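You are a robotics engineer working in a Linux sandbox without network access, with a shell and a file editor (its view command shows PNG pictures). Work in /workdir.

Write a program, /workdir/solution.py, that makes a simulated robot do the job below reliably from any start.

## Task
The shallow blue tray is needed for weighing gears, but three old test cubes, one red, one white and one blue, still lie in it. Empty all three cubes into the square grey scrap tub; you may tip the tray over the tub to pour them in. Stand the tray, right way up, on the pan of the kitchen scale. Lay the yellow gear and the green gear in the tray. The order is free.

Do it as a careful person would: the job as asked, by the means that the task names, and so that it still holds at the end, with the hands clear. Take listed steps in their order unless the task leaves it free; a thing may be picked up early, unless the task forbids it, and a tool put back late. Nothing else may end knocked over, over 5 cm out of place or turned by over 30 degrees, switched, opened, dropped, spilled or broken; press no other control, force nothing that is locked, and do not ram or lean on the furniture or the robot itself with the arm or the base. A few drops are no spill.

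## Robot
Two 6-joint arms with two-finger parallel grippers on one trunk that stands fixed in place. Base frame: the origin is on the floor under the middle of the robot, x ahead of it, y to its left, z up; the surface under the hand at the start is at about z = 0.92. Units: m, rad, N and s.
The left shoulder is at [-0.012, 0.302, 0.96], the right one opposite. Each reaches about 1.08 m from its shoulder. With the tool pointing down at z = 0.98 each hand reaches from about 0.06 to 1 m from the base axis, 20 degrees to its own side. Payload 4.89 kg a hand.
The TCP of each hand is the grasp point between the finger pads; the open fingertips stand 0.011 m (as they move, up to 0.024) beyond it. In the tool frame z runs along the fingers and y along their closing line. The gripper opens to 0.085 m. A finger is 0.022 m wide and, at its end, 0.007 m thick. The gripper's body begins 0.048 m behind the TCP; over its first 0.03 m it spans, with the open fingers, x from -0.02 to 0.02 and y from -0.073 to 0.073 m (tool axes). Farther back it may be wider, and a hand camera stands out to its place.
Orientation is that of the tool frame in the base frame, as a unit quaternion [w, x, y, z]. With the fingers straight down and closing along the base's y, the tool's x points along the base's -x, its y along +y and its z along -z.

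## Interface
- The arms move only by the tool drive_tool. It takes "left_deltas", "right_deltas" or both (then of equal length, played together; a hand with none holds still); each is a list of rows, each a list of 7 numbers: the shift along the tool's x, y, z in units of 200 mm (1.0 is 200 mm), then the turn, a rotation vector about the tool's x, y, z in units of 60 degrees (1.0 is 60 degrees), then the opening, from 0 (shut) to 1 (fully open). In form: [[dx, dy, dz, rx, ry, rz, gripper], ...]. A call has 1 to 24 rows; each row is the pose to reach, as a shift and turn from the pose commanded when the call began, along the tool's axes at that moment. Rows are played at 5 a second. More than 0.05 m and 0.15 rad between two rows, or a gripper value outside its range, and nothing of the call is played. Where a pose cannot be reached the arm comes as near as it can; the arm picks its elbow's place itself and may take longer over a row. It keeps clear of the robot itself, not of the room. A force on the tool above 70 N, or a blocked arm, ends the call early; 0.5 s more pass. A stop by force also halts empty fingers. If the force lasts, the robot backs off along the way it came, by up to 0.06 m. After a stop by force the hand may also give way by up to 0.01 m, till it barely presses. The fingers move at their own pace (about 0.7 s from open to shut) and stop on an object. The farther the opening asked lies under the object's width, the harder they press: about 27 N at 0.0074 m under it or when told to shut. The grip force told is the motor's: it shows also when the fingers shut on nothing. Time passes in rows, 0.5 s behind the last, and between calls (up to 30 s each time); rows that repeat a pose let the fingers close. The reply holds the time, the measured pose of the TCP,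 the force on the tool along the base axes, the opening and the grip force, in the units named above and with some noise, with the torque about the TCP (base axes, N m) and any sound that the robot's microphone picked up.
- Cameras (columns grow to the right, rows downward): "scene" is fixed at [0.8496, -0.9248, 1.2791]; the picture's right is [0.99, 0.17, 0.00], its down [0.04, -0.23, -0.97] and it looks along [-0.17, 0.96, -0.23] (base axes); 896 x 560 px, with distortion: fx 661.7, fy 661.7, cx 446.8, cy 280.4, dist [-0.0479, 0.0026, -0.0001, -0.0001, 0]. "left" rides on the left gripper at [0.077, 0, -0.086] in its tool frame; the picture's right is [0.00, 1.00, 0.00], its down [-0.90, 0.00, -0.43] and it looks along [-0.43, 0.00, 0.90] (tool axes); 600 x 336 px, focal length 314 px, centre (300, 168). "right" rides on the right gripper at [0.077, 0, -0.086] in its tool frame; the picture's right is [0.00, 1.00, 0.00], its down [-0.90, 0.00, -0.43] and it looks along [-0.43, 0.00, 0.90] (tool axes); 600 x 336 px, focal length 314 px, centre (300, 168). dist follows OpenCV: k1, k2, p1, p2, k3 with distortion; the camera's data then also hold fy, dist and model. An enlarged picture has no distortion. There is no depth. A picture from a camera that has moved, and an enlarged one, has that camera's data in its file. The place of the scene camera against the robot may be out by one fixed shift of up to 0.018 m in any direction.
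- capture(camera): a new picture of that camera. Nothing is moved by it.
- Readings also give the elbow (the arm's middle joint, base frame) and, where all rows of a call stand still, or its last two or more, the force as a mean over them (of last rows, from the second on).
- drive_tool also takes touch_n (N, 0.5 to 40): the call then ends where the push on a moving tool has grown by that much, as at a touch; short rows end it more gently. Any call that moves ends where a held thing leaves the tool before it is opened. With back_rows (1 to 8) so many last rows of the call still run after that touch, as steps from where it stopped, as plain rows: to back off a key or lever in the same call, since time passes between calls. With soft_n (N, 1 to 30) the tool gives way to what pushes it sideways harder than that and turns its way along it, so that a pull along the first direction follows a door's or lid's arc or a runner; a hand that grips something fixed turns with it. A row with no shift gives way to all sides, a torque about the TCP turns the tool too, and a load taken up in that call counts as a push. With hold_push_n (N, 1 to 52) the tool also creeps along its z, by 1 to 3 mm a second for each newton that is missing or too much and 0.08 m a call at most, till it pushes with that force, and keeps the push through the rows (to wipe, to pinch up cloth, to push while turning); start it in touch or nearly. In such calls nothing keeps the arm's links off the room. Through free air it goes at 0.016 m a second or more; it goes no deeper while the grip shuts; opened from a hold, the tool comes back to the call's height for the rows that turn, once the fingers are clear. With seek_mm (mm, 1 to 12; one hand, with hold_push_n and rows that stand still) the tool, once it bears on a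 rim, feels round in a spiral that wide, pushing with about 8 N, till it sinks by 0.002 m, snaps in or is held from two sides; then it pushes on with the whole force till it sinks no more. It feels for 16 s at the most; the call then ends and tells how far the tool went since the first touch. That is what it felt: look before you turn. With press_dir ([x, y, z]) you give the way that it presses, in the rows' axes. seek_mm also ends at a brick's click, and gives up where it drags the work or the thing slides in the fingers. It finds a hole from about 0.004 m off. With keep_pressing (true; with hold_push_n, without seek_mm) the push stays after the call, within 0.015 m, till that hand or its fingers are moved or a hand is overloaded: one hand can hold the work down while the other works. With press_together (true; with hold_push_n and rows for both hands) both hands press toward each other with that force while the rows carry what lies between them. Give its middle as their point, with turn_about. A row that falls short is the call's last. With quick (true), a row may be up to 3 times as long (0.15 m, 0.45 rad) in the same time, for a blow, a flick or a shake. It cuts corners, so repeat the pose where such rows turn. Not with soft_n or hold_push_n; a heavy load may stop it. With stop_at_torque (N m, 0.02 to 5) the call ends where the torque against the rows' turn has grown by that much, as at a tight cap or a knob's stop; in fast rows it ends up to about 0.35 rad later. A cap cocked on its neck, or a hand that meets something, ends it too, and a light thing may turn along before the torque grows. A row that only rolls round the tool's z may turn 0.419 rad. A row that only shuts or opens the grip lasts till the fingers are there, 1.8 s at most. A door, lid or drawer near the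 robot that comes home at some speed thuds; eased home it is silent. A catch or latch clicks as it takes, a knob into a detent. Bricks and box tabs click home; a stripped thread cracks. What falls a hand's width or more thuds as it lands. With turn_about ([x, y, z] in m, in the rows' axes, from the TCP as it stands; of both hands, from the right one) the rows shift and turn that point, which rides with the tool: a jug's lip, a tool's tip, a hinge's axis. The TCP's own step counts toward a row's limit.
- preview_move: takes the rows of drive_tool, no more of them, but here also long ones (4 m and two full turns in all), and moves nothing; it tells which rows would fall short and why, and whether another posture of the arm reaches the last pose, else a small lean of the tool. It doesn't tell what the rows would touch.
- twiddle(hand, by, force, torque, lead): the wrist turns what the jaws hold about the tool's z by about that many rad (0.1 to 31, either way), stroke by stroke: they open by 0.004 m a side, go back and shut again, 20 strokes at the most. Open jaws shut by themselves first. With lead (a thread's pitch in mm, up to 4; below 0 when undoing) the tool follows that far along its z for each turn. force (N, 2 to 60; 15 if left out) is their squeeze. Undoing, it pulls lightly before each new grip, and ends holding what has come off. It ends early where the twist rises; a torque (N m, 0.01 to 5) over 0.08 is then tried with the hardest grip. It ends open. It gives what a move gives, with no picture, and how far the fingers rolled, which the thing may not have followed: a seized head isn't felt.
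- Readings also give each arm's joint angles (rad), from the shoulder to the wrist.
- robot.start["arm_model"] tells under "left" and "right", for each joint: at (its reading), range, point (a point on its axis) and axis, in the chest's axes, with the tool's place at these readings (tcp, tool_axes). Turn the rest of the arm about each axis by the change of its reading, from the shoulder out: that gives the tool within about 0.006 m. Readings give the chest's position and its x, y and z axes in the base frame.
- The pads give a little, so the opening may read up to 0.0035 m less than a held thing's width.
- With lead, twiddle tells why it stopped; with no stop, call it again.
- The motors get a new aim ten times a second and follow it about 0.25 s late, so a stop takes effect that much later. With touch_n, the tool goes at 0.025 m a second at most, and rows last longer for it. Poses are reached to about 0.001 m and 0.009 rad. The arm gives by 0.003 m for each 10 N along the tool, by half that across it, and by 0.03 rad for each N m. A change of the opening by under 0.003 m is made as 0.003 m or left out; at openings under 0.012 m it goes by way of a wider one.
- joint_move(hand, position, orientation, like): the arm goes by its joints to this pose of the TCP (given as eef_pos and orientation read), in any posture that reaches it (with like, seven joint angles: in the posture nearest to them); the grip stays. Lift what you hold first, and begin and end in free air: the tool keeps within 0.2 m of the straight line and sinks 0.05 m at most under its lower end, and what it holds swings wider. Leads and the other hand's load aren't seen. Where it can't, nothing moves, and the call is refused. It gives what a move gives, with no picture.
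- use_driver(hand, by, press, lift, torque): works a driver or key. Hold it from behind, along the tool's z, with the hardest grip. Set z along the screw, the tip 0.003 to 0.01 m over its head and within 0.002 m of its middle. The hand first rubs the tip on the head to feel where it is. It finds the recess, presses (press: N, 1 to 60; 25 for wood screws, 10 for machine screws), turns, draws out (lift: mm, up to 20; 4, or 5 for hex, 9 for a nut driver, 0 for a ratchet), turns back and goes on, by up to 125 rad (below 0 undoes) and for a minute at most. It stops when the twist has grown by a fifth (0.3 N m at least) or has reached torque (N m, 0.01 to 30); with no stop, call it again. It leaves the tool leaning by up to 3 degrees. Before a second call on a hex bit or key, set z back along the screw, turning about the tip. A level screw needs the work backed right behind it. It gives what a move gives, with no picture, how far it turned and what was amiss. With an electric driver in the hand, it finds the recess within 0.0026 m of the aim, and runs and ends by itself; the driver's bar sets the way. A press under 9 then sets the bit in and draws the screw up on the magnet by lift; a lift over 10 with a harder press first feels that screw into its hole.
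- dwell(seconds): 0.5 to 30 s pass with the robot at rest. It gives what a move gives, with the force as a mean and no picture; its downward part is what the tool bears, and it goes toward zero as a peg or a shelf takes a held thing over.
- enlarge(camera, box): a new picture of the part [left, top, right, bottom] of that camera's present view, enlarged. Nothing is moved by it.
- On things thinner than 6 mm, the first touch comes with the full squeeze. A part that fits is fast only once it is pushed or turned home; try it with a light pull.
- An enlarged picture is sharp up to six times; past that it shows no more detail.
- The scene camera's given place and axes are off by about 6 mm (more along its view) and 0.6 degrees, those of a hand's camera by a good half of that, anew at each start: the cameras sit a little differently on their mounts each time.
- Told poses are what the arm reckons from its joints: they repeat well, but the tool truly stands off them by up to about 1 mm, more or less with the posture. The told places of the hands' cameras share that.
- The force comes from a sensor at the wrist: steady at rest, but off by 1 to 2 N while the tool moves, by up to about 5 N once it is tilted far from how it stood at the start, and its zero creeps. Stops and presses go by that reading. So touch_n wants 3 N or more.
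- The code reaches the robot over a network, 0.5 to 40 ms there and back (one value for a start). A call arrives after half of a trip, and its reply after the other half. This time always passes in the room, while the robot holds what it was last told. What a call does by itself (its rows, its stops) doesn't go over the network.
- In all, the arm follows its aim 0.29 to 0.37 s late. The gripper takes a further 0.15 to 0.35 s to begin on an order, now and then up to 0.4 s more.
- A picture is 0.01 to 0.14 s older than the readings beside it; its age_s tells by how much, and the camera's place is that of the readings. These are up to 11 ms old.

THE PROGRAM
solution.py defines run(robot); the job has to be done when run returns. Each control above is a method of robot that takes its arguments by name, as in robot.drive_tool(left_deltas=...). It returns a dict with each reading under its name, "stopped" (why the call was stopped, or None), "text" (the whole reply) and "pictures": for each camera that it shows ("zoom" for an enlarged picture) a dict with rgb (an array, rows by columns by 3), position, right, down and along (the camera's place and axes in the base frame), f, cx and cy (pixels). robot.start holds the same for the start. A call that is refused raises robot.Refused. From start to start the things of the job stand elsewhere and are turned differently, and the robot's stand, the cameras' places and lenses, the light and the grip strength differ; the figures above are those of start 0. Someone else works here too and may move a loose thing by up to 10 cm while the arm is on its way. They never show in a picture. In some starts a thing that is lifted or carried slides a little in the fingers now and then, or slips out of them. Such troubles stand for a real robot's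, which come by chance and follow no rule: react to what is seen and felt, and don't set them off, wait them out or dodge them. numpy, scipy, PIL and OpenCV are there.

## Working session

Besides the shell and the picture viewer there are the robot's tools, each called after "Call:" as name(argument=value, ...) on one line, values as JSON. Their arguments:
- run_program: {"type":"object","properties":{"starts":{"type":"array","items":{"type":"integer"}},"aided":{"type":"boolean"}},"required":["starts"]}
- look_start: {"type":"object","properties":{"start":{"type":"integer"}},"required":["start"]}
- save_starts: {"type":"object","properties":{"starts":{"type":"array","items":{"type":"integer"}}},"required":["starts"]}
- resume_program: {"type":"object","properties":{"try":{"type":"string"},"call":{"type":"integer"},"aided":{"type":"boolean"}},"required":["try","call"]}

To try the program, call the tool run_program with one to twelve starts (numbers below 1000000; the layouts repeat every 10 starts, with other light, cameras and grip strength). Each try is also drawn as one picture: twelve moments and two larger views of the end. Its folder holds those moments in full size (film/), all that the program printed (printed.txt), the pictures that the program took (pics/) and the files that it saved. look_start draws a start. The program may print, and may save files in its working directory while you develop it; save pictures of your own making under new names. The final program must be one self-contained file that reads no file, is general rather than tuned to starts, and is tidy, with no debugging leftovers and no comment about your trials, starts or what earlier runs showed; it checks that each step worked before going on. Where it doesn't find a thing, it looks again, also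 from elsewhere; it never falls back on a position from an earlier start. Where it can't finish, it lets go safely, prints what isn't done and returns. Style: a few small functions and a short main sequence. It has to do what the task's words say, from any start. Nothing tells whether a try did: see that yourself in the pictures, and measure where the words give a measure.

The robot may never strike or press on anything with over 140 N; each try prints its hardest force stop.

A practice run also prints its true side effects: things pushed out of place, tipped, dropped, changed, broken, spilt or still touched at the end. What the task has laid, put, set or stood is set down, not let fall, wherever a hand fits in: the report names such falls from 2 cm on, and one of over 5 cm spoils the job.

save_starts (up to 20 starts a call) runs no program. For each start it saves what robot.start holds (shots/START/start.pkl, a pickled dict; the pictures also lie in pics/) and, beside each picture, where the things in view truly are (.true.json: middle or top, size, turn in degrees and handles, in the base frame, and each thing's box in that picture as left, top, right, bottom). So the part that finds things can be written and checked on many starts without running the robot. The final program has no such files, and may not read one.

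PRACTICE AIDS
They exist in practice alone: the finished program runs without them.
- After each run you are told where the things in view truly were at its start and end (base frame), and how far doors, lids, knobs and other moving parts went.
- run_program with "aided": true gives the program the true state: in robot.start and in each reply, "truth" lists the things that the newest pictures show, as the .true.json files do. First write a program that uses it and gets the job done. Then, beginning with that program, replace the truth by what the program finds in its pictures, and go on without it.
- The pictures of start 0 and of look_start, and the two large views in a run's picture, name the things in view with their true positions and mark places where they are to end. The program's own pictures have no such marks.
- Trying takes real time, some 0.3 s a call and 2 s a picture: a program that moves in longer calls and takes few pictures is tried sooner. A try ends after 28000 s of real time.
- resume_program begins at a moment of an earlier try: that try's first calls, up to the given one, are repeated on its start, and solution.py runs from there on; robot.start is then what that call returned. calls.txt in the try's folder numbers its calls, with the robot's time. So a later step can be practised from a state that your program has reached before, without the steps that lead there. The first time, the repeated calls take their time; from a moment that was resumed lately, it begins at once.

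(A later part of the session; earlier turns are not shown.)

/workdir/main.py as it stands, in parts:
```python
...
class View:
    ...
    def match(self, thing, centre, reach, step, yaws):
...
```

View /workdir/runs/004_start0/film.png

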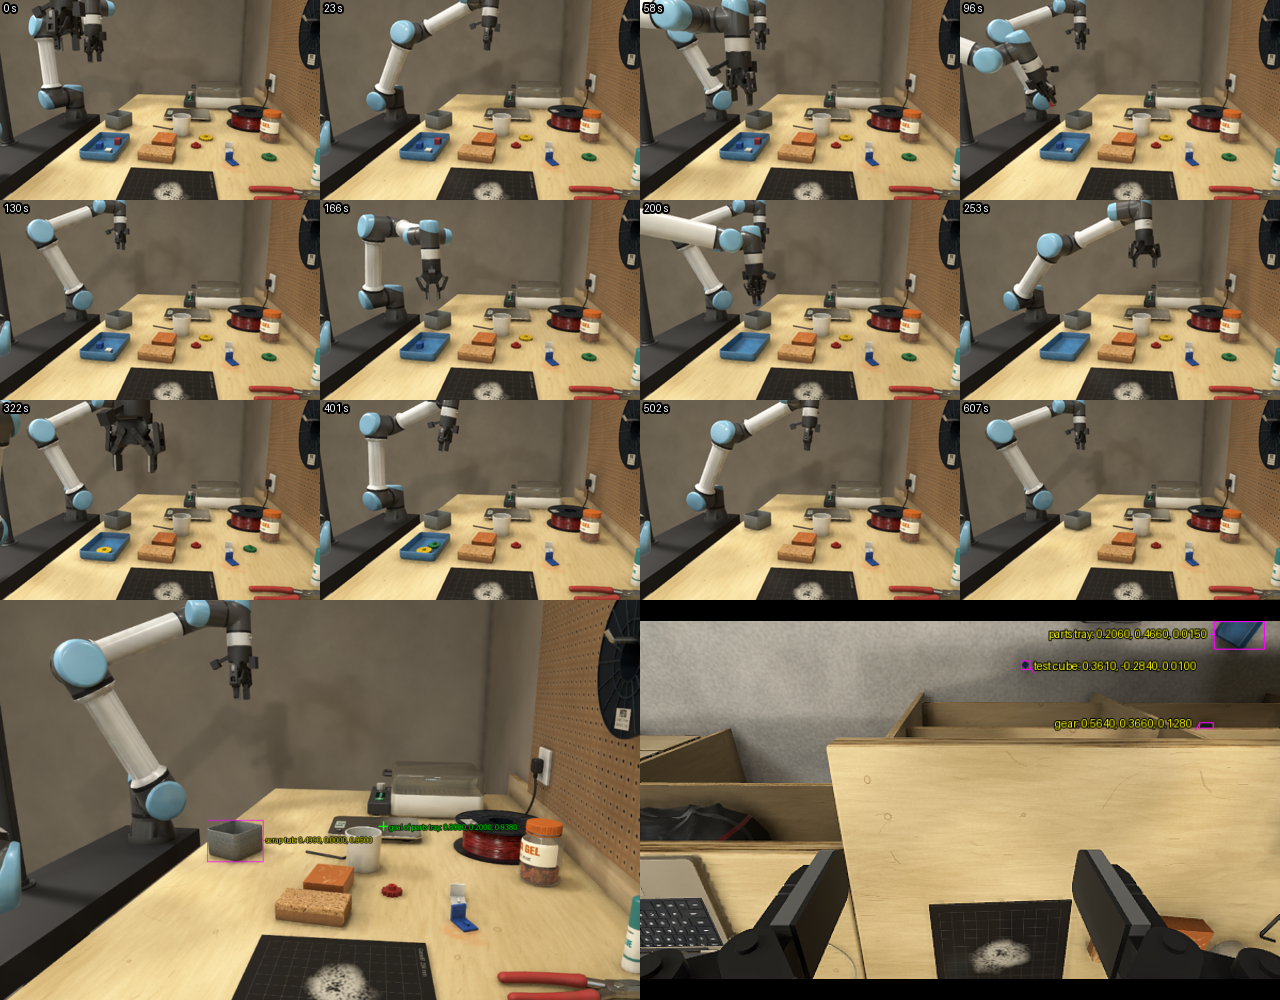

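```bash
cd /workdir; cat > lg.py <<'E'
import sys,re
# compact log: only changes of truth, choose/spot lines, stops, grips
run=sys.argv[1]; lo=int(sys.argv[2]) if len(sys.argv)>2 else 0; hi=int(sys.argv[3]) if len(sys.argv)>3 else 9999; full=len(sys.argv)>4
n=0; seen=set()
for l in open(f'runs/{run}/log.txt'):
    l=l.rstrip(); m=re.match(r'#(\d+)',l)
    if m: n=int(m.group(1))
    if ' capture ' in l:
        items=re.findall(r'\S+\([^)]*\)',l); new=[i for i in items if i not in seen]; seen|=set(items)
        l=f'#{n} pic '+' '.join(new)
        if not new and not full: continue
    elif m:
        if not full and not('STOP' in l or 'heard' in l or 'short' in l): continue
        l=re.sub(r' q \[[^]]*\]','',l)
    elif 'views' in l and 'views 1 ' not in l and not full and 'True' in l: continue
    l=re.sub(r"'",'',l); l=re.sub(r' +',' ',l).replace('0.','.')
    if lo<=n<=hi: print(l[:260])
E
python3 lg.py 004_start0 91 235
cat > pics.py <<'E'
import sys,pickle,cv2,glob,numpy as np
run=sys.argv[1]; ns=[int(a) for a in sys.argv[2:]]
vs=pickle.load(open(f'runs/{run}/views.pkl','rb')); fs=sorted(f for f in glob.glob(f'runs/{run}/pics/*.png') if '/000_' not in f)
assert len(fs)==len(vs),(len(fs),len(vs))
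ims=[]
for n in ns:
    i=[v['n'] for v in vs].index(n); v=vs[i]; im=cv2.imread(fs[i]); p=v['pic']
    from scipy.spatial.transform import Rotation as R
    eye=p['position']+R.from_quat(np.roll(v['reading'][v['side']+'_orientation'],-1)).apply(v['shift'])
    for c in v['hidden']:
        d=c-eye; px=np.c_[p['cx']+p['f']*(d@p['right'])/(d@p['along']),p['cy']+p['f']*(d@p['down'])/(d@p['along'])]
        cv2.polylines(im,[cv2.convexHull(px.astype(np.int32))],True,(255,0,255),1)
    cv2.putText(im,str(n),(5,20),0,.7,(0,0,255),2); ims.append(im)
while len(ims)%3: ims.append(ims[0]*0)
cv2.imwrite('v/h.png',np.vstack([np.hstack(ims[i:i+3]) for i in range(0,len(ims),3)]))
E
grep capture runs/004_start0/log.txt | cut -d' ' -f1 | tr '\n' ' '
```

```text
 spot yellow gear False [ .3934 .874 -.0833 . ] views 1 foot .92
 spot yellow gear False [ .4079 .7946 -.1167 . ] views 1 foot .92
 choose right [ .869 -.091 .944 2.443 -.1 ] {value: -2.4654, space: -.0014, ball: 7.0, excess: -.0156, roll: 2.1915}
 spot yellow gear True [ .912 .8747 -.0833 . ] views 1 foot .92
 choose right [ .544 -.267 .949 .873 -.099] {value: -1.0519, space: .0087, ball: 7.0, excess: -.3179, roll: .7969}
#122 pic gear.052(.544,-.266,1.024,-109)
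 spot tray True [ .7951 .5435 -.2287 1.5775] views 1 foot .92
#124 t289.8 r rows14 g.00 touch [.5428, -.2591, .9485] gap .0512 F [.4, -.4, 1.5] STOP:stopped in row 13 (right hand): the force on the tool changed by as much as was asked; the commanded pose now lies on the rows line, as far along as the tool got stopped in 
#128 pic gear.052(.542,-.259,.932,-109)
 spot yellow gear True [ .8134 .5428 -.2599 . ] views 1 foot .924
 choose right [ 1.057 -.219 .946 -2.443 -.75 ] {value: -25.4636, space: -.0266, ball: 18.0, excess: -.0134, roll: -2.5495}
#131 pic gear.044(1.062,-.209,.928,69)
 spot green gear True [ .8553 1.0647 -.2147 . ] views 1 foot .92
#135 pic gear.044(1.021,-.162,.928,64)
 choose right [ 1.01 -.16 .946 2.967 -.75 ] {value: -19.3193, space: -.024, ball: 8.0, excess: -.0448, roll: 2.8687}
 spot green gear True [ .8652 1.02 -.162 . ] views 1 foot .92
 choose right [ .545 -.209 .95 -1.571 -.749] {value: -2.2089, space: .0054, ball: 6.0, excess: -.3804, roll: -1.3215}
#165 pic gear.044(.545,-.202,1.024,165,TILT1)
 spot tray False [ .4855 .5421 -.232 1.56 ] views 1 foot .92
 spot tray False [ .4855 .5421 -.232 1.56 ] views 1 foot .92
#168 pic gear.044(.545,-.202,1.053,165)
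#170 t385.3 r rows17 g1.00 [.4806, -.1995, 1.2506] gap .0848 F [.2, -.3, .2] heard=thud
#171 pic gear.044(.562,-.21,.932,147)
 choose right [ .56 -.215 .947 -2.443 -.3 ] {value: -1.8275, space: .004, ball: 22.0, excess: -.3866, roll: -2.5216}
 spot green gear True [ .7477 .56 -.2114 . ] views 1 foot .92
 choose right [ .553 -.21 .953 -2.269 -.302] {value: -1.4492, space: .008, ball: 21.0, excess: -.3823, roll: -2.3386}
#194 pic gear.044(.557,-.206,1.027,157)
 spot tray True [ .7696 .5393 -.2327 1.56 ] views 1 foot .92
#196 t44.8 r rows14 g.00 touch [.5478, -.2052, .9491] gap .0428 F [-1.1, .6, 2.3] STOP:stopped in row 14 (right hand): the force on the tool changed by as much as was asked; the commanded pose now lies on the rows line, as far along as the tool got stopped in 
#200 pic gear.044(.551,-.201,.932,157)
 spot green gear True [ .8435 .5502 -.2022 . ] views 1 foot .924
 choose left [ .481 -.232 .953 1.56 . ] {value: -27.9669, space: -.0314, ball: 18.0, excess: -.0926, roll: 2.3841}
 spot tray True [ .903 .5407 -.2299 1.56 ] views 1 foot .92
 choose left [.748 .196 .971 1.609 .003] {value: -1.3988, space: .0047, ball: 16.0, excess: -.1344, roll: 1.7394}
#211 pic tray(.806,.198,1.029,-88) gear.052(.809,.169,1.027,-106) gear.044(.814,.227,1.026,160)
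 spot scale False [.4424 .7906 .1955 3.1375] views 1 foot .92
 spot scale False [.4424 .7906 .1955 3.1375] views 1 foot .92
#212 pic tray(.806,.198,1.03,-88)
#218 pic tray(.35,.462,1.231,180,TILT1) gear.052(.324,.458,1.228,164,TILT1) gear.044(.383,.454,1.228,70,TILT1)
#220 pic gear.044(.383,.453,1.228,70,TILT1)
#226 t50.2 l rows12 g1.00 [.4804, .1803, 1.2495] gap .0848 F [.6, -.7, -1.1] heard=thud, thud, thud, thud
#227 pic tray(.206,.466,.015,-24) gear.052(-.431,.732,.008,-32) gear.044(.564,.366,.128,40,TILT180)
 spot tray False [ .5248 1.0621 .1134 -.0524] views 7 foot .92
 spot yellow gear False [ .4358 .978 -.4933 . ] views 7 foot .924
 spot green gear False [.5611 .8047 .4873 . ] views 7 foot .924
 choose left [ .482 -.229 .953 -1.582 . ] {value: -4.1413, space: .0214, ball: 9.0, excess: -.0941, roll: -.7614}
 spot tray False [ .0306 .5628 -.2555 1.4475] views 1 foot .92
 spot tray False [ .3352 .4071 -.3607 .5976] views 1 foot .92
#3 #5 #7 #9 #12 #14 #16 #18 #21 #24 #27 #30 #36 #39 #42 #45 #51 #55 #63 #69 #72 #78 #80 #82 #84 #90 #93 #94 #96 #99 #101 #103 #105 #108 #110 #112 #116 #122 #128 #131 #135 #137 #141 #143 #145 #147 #150 #152 #154 #158 #165 #166 #168 #171 #173 #175 #177 #180 #182 #184 #188 #194 #200 #204 #211 #212 #214 #218 #220 #222 #224 #227 #229 #231 #233 #234 #236 #240 #242 #244 #246 #249 #251 #253 #255 #256 #258 #262 #264 #266 #268 #271 #273 #275 
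```

```bash
cd /workdir; python3 pics.py 004_start0 36 63 78 93 131 165 204 211 122; python3 - <<'E'
import numpy as np,cv2,glob
fs=sorted(glob.glob('/workdir/runs/004_start0/heights_*.npy'),key=lambda f:int(f.split('_')[-1][:-4])); print([f.split('_')[-1] for f in fs])
ims=[cv2.resize(cv2.applyColorMap((np.load(f).astype(int)*255//160).astype(np.uint8),cv2.COLORMAP_TURBO),None,fx=2.5,fy=2.5,interpolation=0) for f in (fs[0],[f for f in fs if '_128' in f][0])]
cv2.imwrite('/workdir/v/a.png',np.hstack(ims))
E
```

```text
['27.npy', '33.npy', '36.npy', '39.npy', '42.npy', '51.npy', '58.npy', '69.npy', '75.npy', '78.npy', '80.npy', '82.npy', '90.npy', '112.npy', '119.npy', '128.npy', '154.npy', '161.npy', '184.npy', '191.npy', '200.npy', '207.npy', '231.npy', '253.npy']
```

View /workdir/v/h.png

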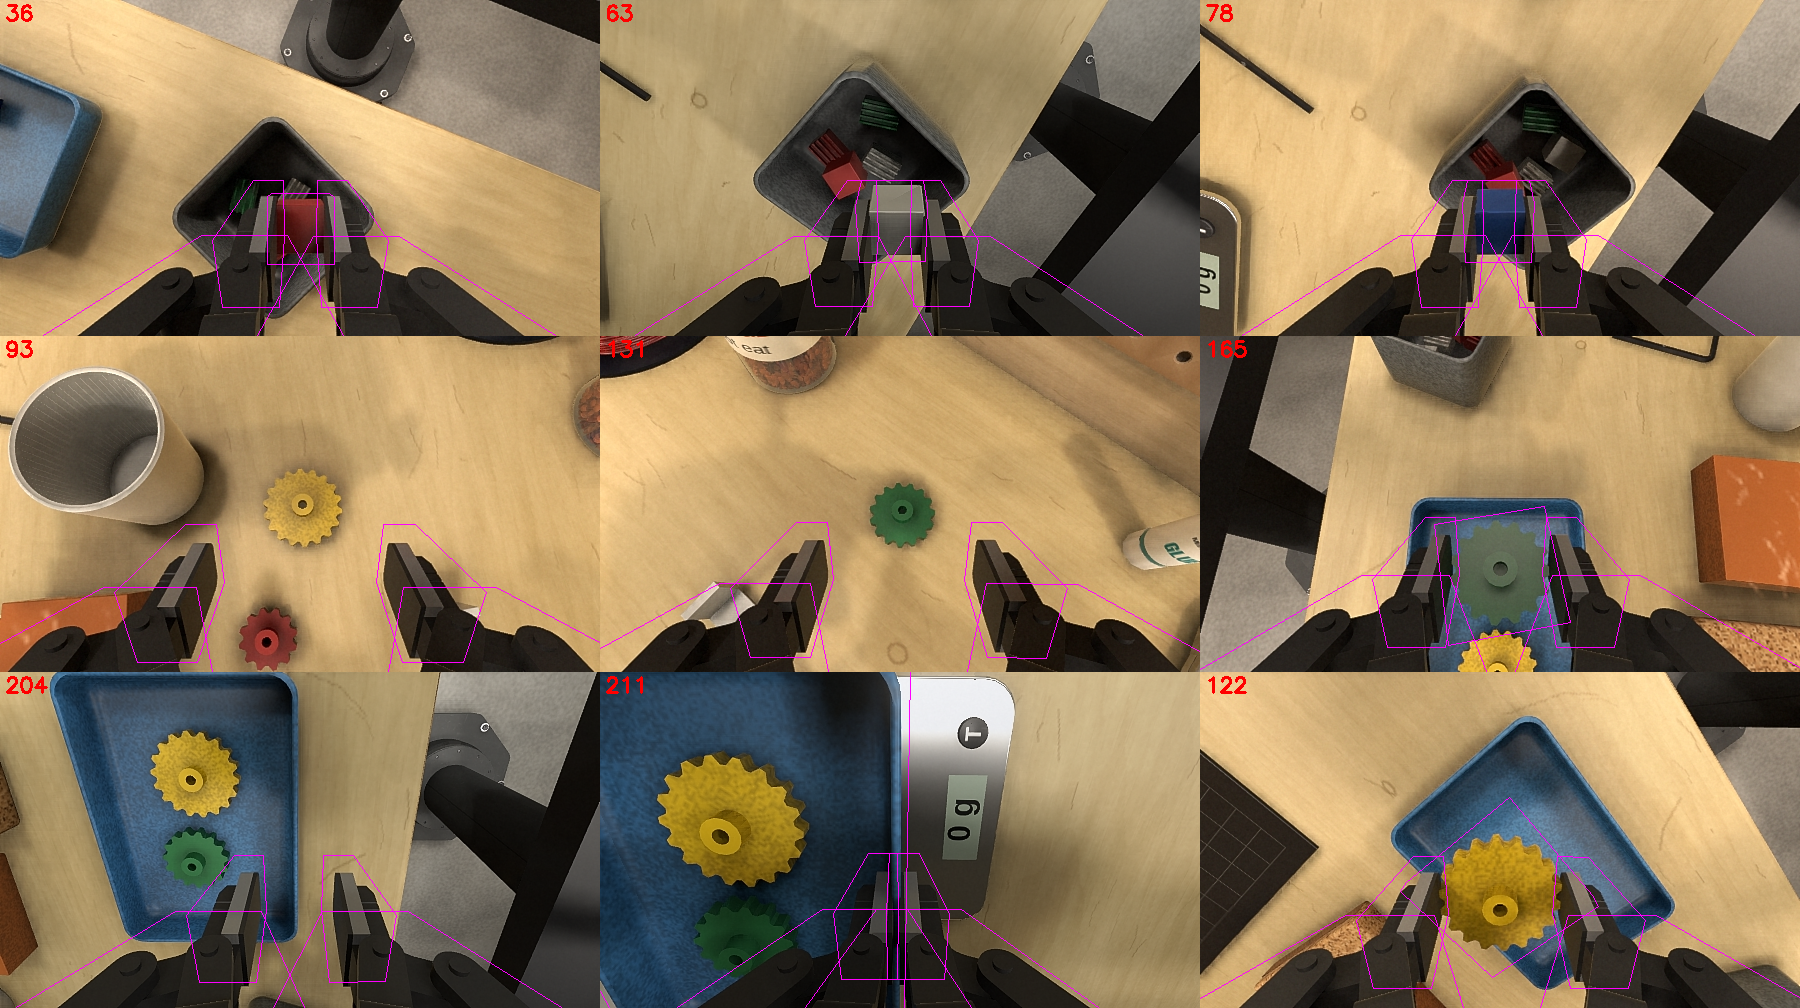

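View /workdir/v/a.png

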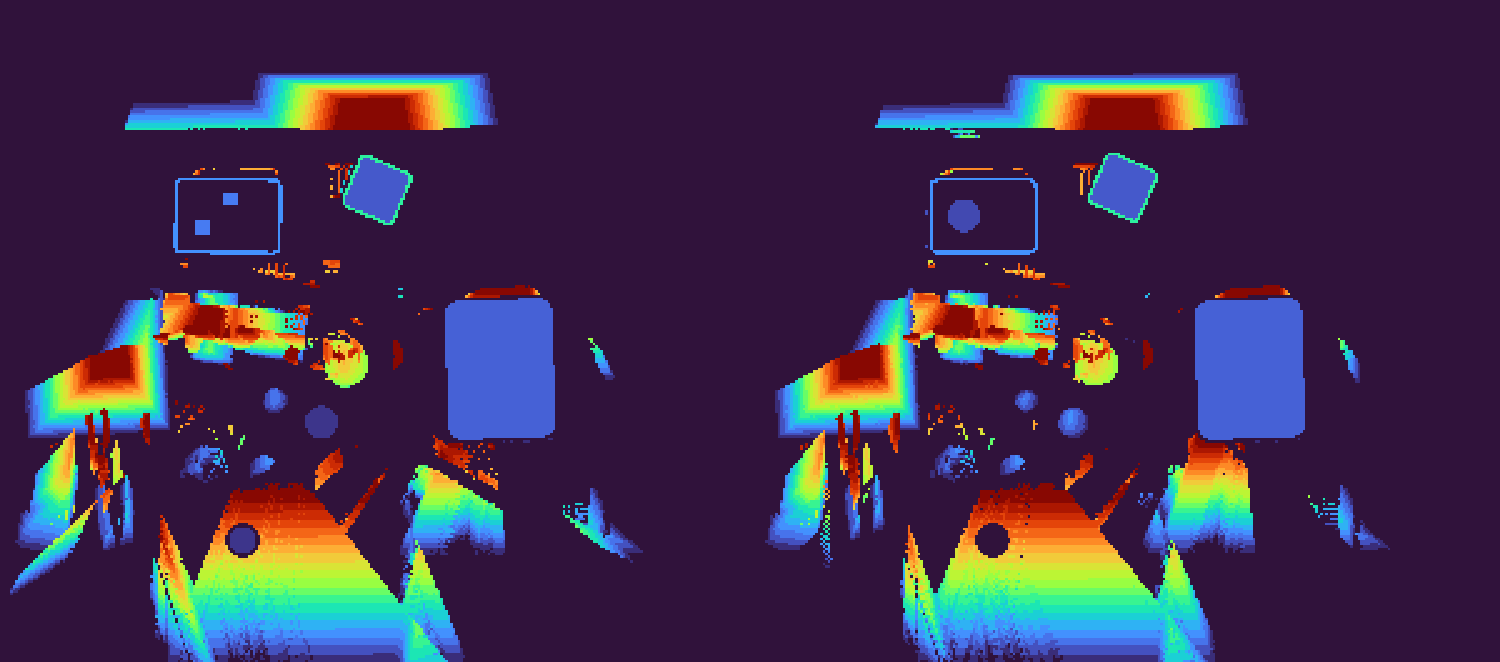

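```bash
cd /workdir; ls; cat main.py
```

```text
col.py
dbg.py
lg.py
main.py
pics
pics.py
runs
sc.py
shots
solution.py
start0
tab.py
tv.py
v
vis.py
"""Put three cubes into the scrap tub, two gears into the tray, and the tray on the scale."""
from dataclasses import dataclass, field

import cv2
import numpy as np
from scipy import ndimage
from scipy.spatial.transform import Rotation

TABLE = 0.92
OPEN = 0.085
CRUISE = 1.10
GRID_ORIGIN, GRID_STEP, GRID_SHAPE = np.array([0.2, -0.6]), 0.004, (265, 300)
LAYERS = np.arange(0.002, 0.16, 0.004)
PARK = {"left": (0.35, 0.52, 1.25, 0, 0), "right": (0.35, -0.52, 1.25, 0, 0)}
SURVEY = {
    "right": [(0.48, -0.2, 1.25, 0, -0.25), (0.70, -0.42, 1.22, 1.2, 0), (0.78, -0.3, 1.2, 0.3, 0.2),
              (0.74, -0.1, 1.2, 0, 0.1)],
    "left": [(0.48, 0.18, 1.25, 0, -0.2), (0.68, 0.25, 1.25, 0, -0.1), (0.78, 0.1, 1.18, -1.0, 0.1)],
}
COLOURS = {
    "wood": lambda hue, chroma, light: (abs(hue + 72) < 12) & (abs(chroma - 0.37) < 0.2) & (light > -1.5),
    "yellow": lambda hue, chroma, light: (abs(hue + 85) < 15) & (chroma > 0.75),
    "green": lambda hue, chroma, light: (abs(hue + 150) < 25) & (chroma > 0.45),
    "red": lambda hue, chroma, light: (abs(hue + 3) < 23) & (chroma > 0.35),
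    "blue": lambda hue, chroma, light: (abs(hue - 112) < 19) & (chroma > 0.33),
    "azure": lambda hue, chroma, light: (hue > 100) & (chroma > 0.17),
    "white": lambda hue, chroma, light: (chroma < 0.15) & (light > -0.45),
    "grey": lambda hue, chroma, light: chroma < 0.15,
    "steel": lambda hue, chroma, light: ((chroma < 0.17) | (abs(hue + 40) < 21) & (chroma < 0.36)) & (light > -1.25),
}


class Trouble(Exception):
    """A step did not work out."""


@dataclass(eq=False)
class Thing:
    name: str
    colour: str
    size: tuple
    corner: float
    symmetry: int
    floor: float = 0.0
    foot: float = TABLE
    xy: np.ndarray = None
    yaw: float = 0.0

    def outside(self, dx, dy, yaw):
        c, s = np.cos(yaw), np.sin(yaw)
        u = np.abs(c * dx + s * dy) - self.size[0] / 2 + self.corner
        v = np.abs(c * dy - s * dx) - self.size[1] / 2 + self.corner
        return np.hypot(np.maximum(u, 0), np.maximum(v, 0)) + np.minimum(np.maximum(u, v), 0) - self.corner

    def distance(self, x, y):
        return self.outside(x - self.xy[0], y - self.xy[1], self.yaw)


def wrap(angle, period=2 * np.pi):
    return (angle + period / 2) % period - period / 2


def unit(angle):
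    return np.stack([np.cos(angle), np.sin(angle)], -1)


def axes(poses):
    poses = np.asarray(poses, float)
    return Rotation.from_euler("ZY", np.stack([poses[..., 3], np.pi - poses[..., 4]], -1))


def shifted(poses, along=(0, 0, 0), up=0.0):
    poses = np.array(poses, float)
    poses[..., :3] += axes(poses).apply(along) + (0, 0, up)
    return poses


def tip_length(gap):
    return np.sqrt(0.0572**2 - (gap / 2 - 0.005) ** 2) - 0.0322


def hand_balls(gap):
    tip, balls = tip_length(gap), []
    for side in (-1, 1):
        balls += [(x, side * (gap / 2 + r), tip - back, r + 0.0005)
                  for x in (-0.007, 0.007) for back, r in ((0.004, 0.004), (0.016, 0.006), (0.03, 0.007))]
        balls += [(0, side * (gap / 2 + 0.016), tip - 0.048, 0.017), (0, side * (0.046 + 0.12 * gap), -0.065, 0.02),
                  (0, side * 0.025, -0.06, 0.022)]
    balls += [(0, 0, z, 0.044) for z in (-0.1, -0.15, -0.2)]
    return np.array(balls + [(-0.044, 0, -0.095, 0.028), (0.085, 0, -0.098, 0.026)])


class View:
    def __init__(self, picture, arm, hidden):
        self.arm, self.turn, self.told_eye = arm, arm.rotation, np.array(picture["position"])
        lens = np.array([[picture["f"], 0, picture["cx"]], [0, picture["f"], picture["cy"]], [0, 0, 1]])
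        self.matrix = lens @ np.array([picture["right"], picture["down"], picture["along"]])
        log = np.log(cv2.GaussianBlur(picture["rgb"].astype(np.float32), (0, 0), 0.8) + 4)
        red, light, blue = log[..., 0] - log[..., 1], log[..., 1], log[..., 2] - log[..., 1]
        wood = (red > 0) & (red < 0.3) & (blue < -0.22) & (blue > -0.7) & (light > 4.2)
        red, blue = red - np.median(red[wood]) + 0.12, blue - np.median(blue[wood]) - 0.28
        self.tones = np.degrees(np.arctan2(blue, red)), np.hypot(red, blue), light - np.median(light[wood])
        self.clear = np.ones(light.shape, np.float32)
        for corners in hidden:
            pixels = (corners - self.eye) @ self.matrix.T
            cv2.fillConvexPoly(self.clear, cv2.convexHull((pixels[:, :2] / pixels[:, 2:]).astype(np.int32)), 0)

    @property
    def eye(self):
        return self.told_eye + self.turn.apply(self.arm.camera_shift)

    def mask(self, *colours):
        return np.where(np.any([COLOURS[c](*self.tones) for c in colours], axis=0), self.clear, -self.clear)

    def plan(self, mask, origin, z, step, shape):
        warp = self.matrix @ np.c_[[0, step, 0], [step, 0, 0], np.r_[origin, z] - self.eye]
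        return cv2.warpPerspective(mask, warp, shape[::-1], flags=cv2.INTER_LINEAR | cv2.WARP_INVERSE_MAP)

    def match(self, thing, centre, reach, step, yaws):
        band = np.clip(thing.size[1] / 5, 0.004, 0.012)
        half, count = int((np.hypot(*thing.size[:2]) / 2 + band) / step) + 1, int(reach / step)
        origin, mask = np.array(centre) - (count + half) * step, self.mask(thing.colour)
        top, foot = (self.plan(mask, origin, thing.foot + z, step, (2 * (count + half) + 1,) * 2)
                     for z in (thing.size[2], 0))
        dx, dy = np.mgrid[-half:half + 1, -half:half + 1] * step
        best = (-1, *centre, 0)
        for yaw in yaws:
            distance, score = thing.outside(dx, dy, yaw), 0
            inside = np.clip(0.5 - distance / step, 0, 1) * (distance > -0.012)
            around = np.clip(0.5 + distance / step, 0, 1) * (distance < band)
            for image, kernel in ((top, inside), (-np.minimum(top, foot), around)):
                kernel = (kernel / kernel.sum()).astype(np.float32)
                seen = cv2.matchTemplate(np.abs(image), kernel, cv2.TM_CCORR)
                score = score + cv2.matchTemplate(image, kernel, cv2.TM_CCORR) / np.maximum(0.2 + 0.8 * seen, 0.52) / 2
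            cell = np.unravel_index(score.argmax(), score.shape)
            best = max(best, (score[cell], *(origin + (np.array(cell) + half) * step), yaw))
        return np.array(best)

    def detect(self, thing, centre, reach):
        yaws = np.arange(0, 2 * np.pi / thing.symmetry, 0.13) if thing.symmetry else [0]
        _, x, y, yaw = self.match(thing, centre, reach, 0.002 if thing.size[1] < 0.06 else 0.004, yaws)
        return self.match(thing, (x, y), 0.006, 0.0007, yaw + np.radians(np.arange(-6, 7) if thing.symmetry else [0]))


class Arm:
    def __init__(self, robot, side):
        self.robot, self.side, self.sign = robot, side, 1 if side == "left" else -1
        self.reading, self.opening, self.camera_shift = robot.start, OPEN, np.zeros(3)
        self.base = np.add(robot.start["chest position"], robot.start["arm_model"][side]["point"][0])
        self.load = None

    def read(self, name):
        return np.array(self.reading[f"{self.side}_{name}"])

    @property
    def rotation(self):
        return Rotation.from_quat(np.roll(self.read("orientation"), -1))

    @property
    def pose(self):
        _, y, z = self.rotation.as_matrix().T
        joints = self.read("joint angles")
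        rough = self.sign * (joints[6] - joints[0])
        yaw = rough + wrap(np.arctan2(-y[0], y[1]) - rough)
        return np.r_[self.read("eef_pos"), yaw, np.arctan2(z[:2] @ unit(yaw), -z[2])]

    def posture(self, poses):
        x, _, z = np.moveaxis(axes(poses).as_matrix(), 2, 0)
        wrist = poses[:, :3] - 0.242 * z - self.base
        offset = np.arcsin(np.minimum(1, 0.134 / np.hypot(wrist[:, 0], wrist[:, 1])))
        heading = np.arctan2(wrist[:, 1], wrist[:, 0]) + self.sign * offset
        normal = np.c_[unit(heading + np.pi / 2), 0 * heading]
        link = np.cross(z, normal)
        link /= np.linalg.norm(link, axis=1, keepdims=True)
        excess = np.linalg.norm(wrist - 0.1 * link + self.sign * 0.134 * normal, axis=1) - 0.808
        roll = np.arctan2(np.sum(np.cross(link, x) * z, 1), -np.sum(x * link, 1))
        return excess, poses[:, 3] - heading + wrap(roll - poses[:, 3] + heading)

    def within_reach(self, poses):
        poses = np.array(poses, float)
        for _ in range(5):
            inward = self.base[:2] - poses[:, :2]
            poses[:, :2] += inward * (np.maximum(self.posture(poses)[0], 0) / np.hypot(*inward.T))[:, None]
        return poses

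    def move(self, *goals, step=0.03, **options):
        path = [self.pose]
        for goal in goals:
            change = np.subtract(goal, path[-1])
            count = int(max(np.linalg.norm(change[:3]) / step, np.hypot(*change[3:]) / 0.11)) + 1
            path += list(np.linspace(path[-1], goal, count + 1)[1:])
        path = self.within_reach(path[1:])
        for first in range(0, len(path), 24):
            part, inverse = path[first:first + 24], self.rotation.inv()
            rows = np.c_[inverse.apply(part[:, :3] - self.pose[:3]) / 0.2,
                         (inverse * axes(part)).as_rotvec() / (np.pi / 3), np.full(len(part), self.opening / OPEN)]
            if self.drive(rows, **options):
                break
        return self.reading["stopped"]

    def drive(self, rows, **options):
        self.reading = self.robot.drive_tool(**{f"{self.side}_deltas": np.asarray(rows).tolist()}, **options)
        if self.load and self.load.size[1] < OPEN and self.read("finger_gap") < self.load.size[1] / 2:
            raise Trouble(f"the {self.load.name} slipped")
        if self.reading["stopped"] and "touch_n" not in options:
            raise Trouble(self.reading["stopped"])
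        return self.reading["stopped"]

    def grip(self, opening):
        self.opening = opening
        self.drive([[0, 0, 0, 0, 0, 0, opening / OPEN]] * 3)

    def travel(self, goal, height=CRUISE, **options):
        ends = np.array([self.pose, goal])
        if np.hypot(*(ends[1, :2] - ends[0, :2])) > 0.03:
            ends[:, 2] = np.maximum(ends[:, 2], height)
        self.move(*ends, goal, **options)

    def look(self):
        gap, hidden = float(self.read("finger_gap")), []
        for side in (-1, 1):
            for part in (((0.002, -0.003, 0.009), (-0.036, -0.003, 0.016)), ((-0.034, -0.006, 0.02), (-0.07, -0.02, 0.045))):
                hidden.append([(x, side * (gap / 2 + y), tip_length(gap) + z)
                               for z, *ys in part for y in ys for x in (-0.014, 0.014)])
        hidden = [self.pose[:3] + self.rotation.apply(corners) for corners in hidden]
        if self.load:
            hidden.append(self.pose[:3] + self.rotation.apply(self.load_corners))
        return View(self.robot.capture(camera=self.side)["pictures"][self.side], self, hidden)


class Bench:
    def __init__(self, robot):
        self.arms = [Arm(robot, side) for side in SURVEY]
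        self.tray = Thing("tray", "azure", (0.17, 0.12, 0.03), 0.012, 2, floor=0.004)
        self.tub = Thing("tub", "grey", (0.09, 0.09, 0.06), 0.012, 4, floor=0.016)
        self.scale = Thing("scale", "steel", (0.22, 0.17, 0.018), 0.02, 2, floor=0.018)
        self.cubes = [Thing(f"{c} cube", c, (0.02, 0.02, 0.02), 0, 4, foot=TABLE + 0.004) for c in ("red", "white", "blue")]
        self.gears = [Thing(f"{c} gear", c, (d, d, 0.008), d / 2, 0) for c, d in (("yellow", 0.05), ("green", 0.042))]
        self.things = [self.tray, self.tub, self.scale, *self.gears, *self.cubes]
        self.views, self.binned = [], []

    def make_way(self, arm):
        for other in self.arms:
            if other is not arm and np.linalg.norm(other.pose - PARK[other.side]) > 0.05:
                other.travel(PARK[other.side], step=0.04)

    def survey(self):
        self.views = []
        for arm in self.arms:
            self.make_way(arm)
            arm.opening = OPEN
            for pose in SURVEY[arm.side]:
                arm.travel(pose, step=0.04)
                self.views.append(arm.look())
        self.find_all()

    def find_all(self):
        for thing in self.things:
            if thing in self.binned:
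                continue
            if thing in self.cubes:
                self.spot(thing, self.views, self.tray.xy if thing.xy is None else thing.xy, 0.08 if thing.xy is None else 0.15)
            else:
                self.spot(thing, self.views, (0.72, 0), 0.5)

    def spot(self, thing, views, centre, reach, least=0.65):
        score, x, y, yaw = max((view.detect(thing, centre, reach) for view in views), key=lambda hit: hit[0])
        if score > least:
            thing.xy, thing.yaw = np.array([x, y]), yaw
        return score > least

    def calibrate(self, arm, thing):
        self.make_way(arm)
        hits = []
        for yaw in (-np.pi / 2, np.pi / 2):
            arm.travel([*(thing.xy - 0.02 * unit(yaw)), thing.foot + thing.size[2] + 0.14, yaw, 0], step=0.04)
            hits.append(arm.look().detect(thing, thing.xy, 0.03))
        error = (hits[1][1:3] - hits[0][1:3]) / 2
        if min(hits[0][0], hits[1][0]) > 0.6 and np.hypot(*error) < 0.015:
            arm.camera_shift = arm.camera_shift - arm.rotation.inv().apply(np.r_[error, 0])

    def room(self, without):
        masks = [view.mask("wood", "azure") for view in self.views]
        heights = np.zeros(GRID_SHAPE)
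        for z in LAYERS[::2]:
            votes = np.array([view.plan(mask, GRID_ORIGIN, TABLE + z, GRID_STEP, GRID_SHAPE)
                              for view, mask in zip(self.views, masks)])
            heights[(votes.max(0) < 0.5) & (np.sum(votes < -0.5, 0) > 1)] = z + 0.004
        x, y = GRID_ORIGIN[:, None, None] + np.indices(GRID_SHAPE) * GRID_STEP
        known = [thing for thing in self.things if thing.xy is not None and thing not in self.binned]
        for thing in known:
            heights[thing.distance(x, y) < 0.006] = 0
        for thing in known:
            distance = thing.distance(x, y)
            if thing is not without:
                solid = (distance < 0.001) & ((distance > -0.004) | (thing is not self.tray))
                top = np.where((distance < -0.004) & (thing.floor > 0), thing.floor, thing.size[2]) + thing.foot - TABLE
                heights = np.maximum(heights, solid * top)
        self.heights = heights
        return ndimage.distance_transform_edt(LAYERS > heights[..., None], sampling=GRID_STEP) - GRID_STEP / 2

    def choose(self, arms, poses, gap, without, bonus=0.0):
        room, balls, best = self.room(without), hand_balls(gap), (-np.inf, None, None)
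        centres = poses[:, None, :3] + np.einsum("nij,bj->nbi", axes(poses).as_matrix(), balls[:, :3])
        cells = (centres - np.r_[GRID_ORIGIN, TABLE + LAYERS[0]]) / GRID_STEP
        space = ndimage.map_coordinates(room, np.moveaxis(cells, 2, 0), order=1, mode="nearest")
        space += np.maximum(centres[..., 2] - TABLE - LAYERS[-1], 0)
        space = np.where(balls[:, 3] > 0.01, np.minimum(space, centres[..., 2] - TABLE), space) - balls[:, 3]
        merit = bonus - np.exp(-space / 0.005).sum(1) ** 0.5 - np.abs(poses[:, 4])
        for arm in arms:
            excess, roll = arm.posture(shifted(poses, up=0.03))
            value = np.where((excess < -0.003) & (np.abs(roll) < 2.95), merit - 0.05 * np.abs(roll) - 0.1 * np.exp(excess / 0.03), -np.inf)
            i = value.argmax()
            if value[i] > best[0]:
                best = (value[i], arm, poses[i])
                self.note = dict(value=value[i], space=space[i].min(), ball=space[i].argmin(), excess=excess[i], roll=roll[i])
        if best[1] is None:
            raise Trouble("out of reach")
        return best[1:]


def pinch_poses(points, z, yaws, tilts, gap):
    poses = np.array([(*point, z, yaw, tilt) for point, yaw in zip(points, yaws) for tilt in tilts])
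    poses[:, :2] += 0.0125 * np.sin(poses[:, 4:]) * unit(poses[:, 3])
    poses[:, 2] += 0.011 * np.abs(np.sin(poses[:, 4]))
    return shifted(poses, (0, 0, -tip_length(gap)))


def turns(thing, extra=0.0):
    step = 2 * np.pi / thing.symmetry if thing.symmetry else np.radians(10)
    yaws = (thing.yaw + extra) % step + step * np.arange(-40, 40)
    return yaws[np.abs(yaws) < 4.2]


def grasps(bench, thing):
    """Hands, poses and approach opening."""
    tilts = np.arange(-0.75, 0.31, 0.05)
    if thing is bench.tray:
        yaws = turns(thing)
        sides = [(thing.xy + s * 0.0585 * unit(yaw + np.pi / 2), yaw) for yaw in yaws for s in (-1, 1)]
        return bench.arms[1:], pinch_poses([p for p, _ in sides], thing.foot + 0.008, [y for _, y in sides], [0.0], 0.003), 0.03
    yaws = turns(thing)
    lift = 0.005 if thing in bench.cubes else 0.0018
    return bench.arms, pinch_poses([thing.xy] * len(yaws), thing.foot + lift, yaws, tilts, thing.size[1]), thing.size[1] + 0.02


def pick(bench, thing):
    for _ in range(4):
        arms, poses, opening = grasps(bench, thing)
        if thing in bench.gears:
            arms = arms[:1]
        bonus = -5 * np.hypot(*(poses[:, :2] - arms[0].base[:2]).T) if thing is bench.tray else 0.0
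        arm, pose = bench.choose(arms, poses, opening, thing, bonus)
        bench.make_way(arm)
        arm.opening, planned, planned_yaw = opening, thing.xy, thing.yaw
        arm.travel(shifted(pose, (0, 0, -0.06), up=0.02))
        view = arm.look()
        if not bench.spot(thing, [view], thing.xy, 0.02) and not bench.spot(thing, [view], thing.xy, 0.13):
            raise Trouble(f"the {thing.name} is not where it was")
        bench.views.append(view)
        if np.hypot(*(thing.xy - planned)) < 0.012:
            break
    pose = pose + np.r_[thing.xy - planned, 0, wrap(thing.yaw - planned_yaw, 2 * np.pi / thing.symmetry) if thing.symmetry else 0, 0]
    arm.move(shifted(pose, (0, 0, -0.025), up=0.025))
    if arm.move(shifted(pose, up=0.012), pose, step=0.005, touch_n=6) and arm.pose[2] > pose[2] + 0.004:
        raise Trouble(f"a finger met something at the {thing.name}")
    arm.grip(0)
    if thing is not bench.tray and abs(arm.read("finger_gap") - thing.size[1]) > 0.007:
        raise Trouble(f"missed the {thing.name}")
    corners = [np.r_[thing.xy + (a * (thing.size[0] / 2 + 0.003)) * unit(thing.yaw) + b * (thing.size[1] / 2 + 0.003) * unit(thing.yaw + np.pi / 2), thing.foot + c * thing.size[2]]
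               for a in (-1, 1) for b in (-1, 1) for c in (0, 1)]
    arm.load, arm.load_corners = thing, arm.rotation.inv().apply(corners - arm.pose[:3])
    arm.hold = np.r_[thing.xy - arm.pose[:2], thing.foot - arm.pose[2], thing.yaw - arm.pose[3], arm.pose[3]]
    return arm


def releases(bench, arm, thing, target):
    if target is bench.tub:
        yaws = np.r_[turns(target), turns(target, np.pi / 4)]
        spots = [target.xy + 0.018 * unit(target.yaw + np.pi / 4 + len(bench.binned) * 2 * np.pi / 3)]
        z = target.foot + 0.026
    elif target is bench.tray:
        yaws = turns(thing)
        spots = [target.xy + s * unit(target.yaw) + t * unit(target.yaw + np.pi / 2) for s in np.arange(-0.045, 0.046, 0.005) for t in (-0.01, 0, 0.01)]
        others = [g for g in bench.gears if g is not thing and target.distance(*g.xy) < 0]
        spots = [s for s in spots if (all(g.distance(*s) > thing.corner + 0.008 for g in others) if others else np.hypot(*(s - target.xy)) > 0.03)]
        z = target.foot + target.floor
    else:
        yaws = turns(target, np.pi / 2 - arm.hold[3])
        away = unit(target.yaw) * np.sign(unit(target.yaw) @ target.xy)
        spots, z = [target.xy + 0.018 * away], target.foot + target.floor
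        yaws = yaws[np.abs(yaws - arm.hold[4]) < np.pi / 2]
    poses = []
    for yaw in yaws:
        c, s = unit(yaw - arm.hold[4])
        offset = np.array([[c, -s], [s, c]]) @ arm.hold[:2]
        poses += [(*(spot - offset), z - arm.hold[2], yaw, arm.pose[4]) for spot in spots]
    return np.array(poses)


def place(bench, arm, thing, target):
    opening = 0.025 if thing is bench.tray else thing.size[1] + 0.012
    height = TABLE + 0.095 - arm.hold[2]
    for attempt in range(4):
        poses = releases(bench, arm, thing, target)
        _, pose = bench.choose([arm], poses, opening, thing, -0.05 * np.abs(poses[:, 3] - arm.pose[3]))
        planned = target.xy
        above = np.r_[pose[:2], height, pose[3:]]
        if attempt == 0:
            arm.move(shifted(arm.pose, up=0.03), step=0.015)
        arm.travel(above, height, step=0.02)
        view = arm.look()
        if not bench.spot(target, [view], target.xy, 0.02, 0.6) and not bench.spot(target, [view], target.xy, 0.13, 0.6):
            raise Trouble(f"the {target.name} is not where it was")
        if np.hypot(*(target.xy - planned)) < 0.012:
            break
    pose[:2] += target.xy - planned
    if target is bench.tub:
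        arm.move(np.r_[pose[:2], height, pose[3:]])
        arm.move(pose, step=0.004, touch_n=4)
    else:
        arm.move(np.r_[pose[:2], height, pose[3:]], shifted(pose, up=0.015), step=0.015)
        arm.move(shifted(pose, up=-0.006), step=0.0015, touch_n=4)
    arm.load = None
    c, s = unit(arm.pose[3] - arm.hold[4])
    thing.xy, thing.foot = arm.pose[:2] + np.array([[c, -s], [s, c]]) @ arm.hold[:2], target.foot + target.floor
    arm.grip(opening)
    arm.move(shifted(arm.pose, up=0.025), np.r_[shifted(pose, (0, 0, -0.03))[:2], height + 0.02, pose[3:]], step=0.02)
    arm.grip(OPEN)
    view = arm.look()
    if target is bench.tub:
        bench.binned.append(thing)
    else:
        bench.spot(thing, [view], thing.xy, 0.03)


def run(robot):
    bench = Bench(robot)
    bench.survey()
    bench.calibrate(bench.arms[1], bench.tub)
    bench.calibrate(bench.arms[0], bench.tray)
    bench.find_all()
    jobs = [(c, bench.tub) for c in bench.cubes] + [(g, bench.tray) for g in bench.gears] + [(bench.tray, bench.scale)]
    for thing, target in jobs:
        for _ in range(3):
            try:
                place(bench, pick(bench, thing), thing, target)
                break
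            except Trouble as trouble:
                print(thing.name, trouble)
                for arm in bench.arms:
                    arm.load = None
                    arm.look()
                    arm.move(shifted(arm.pose, up=0.03))
                bench.survey()
    bench.make_way(None)
```

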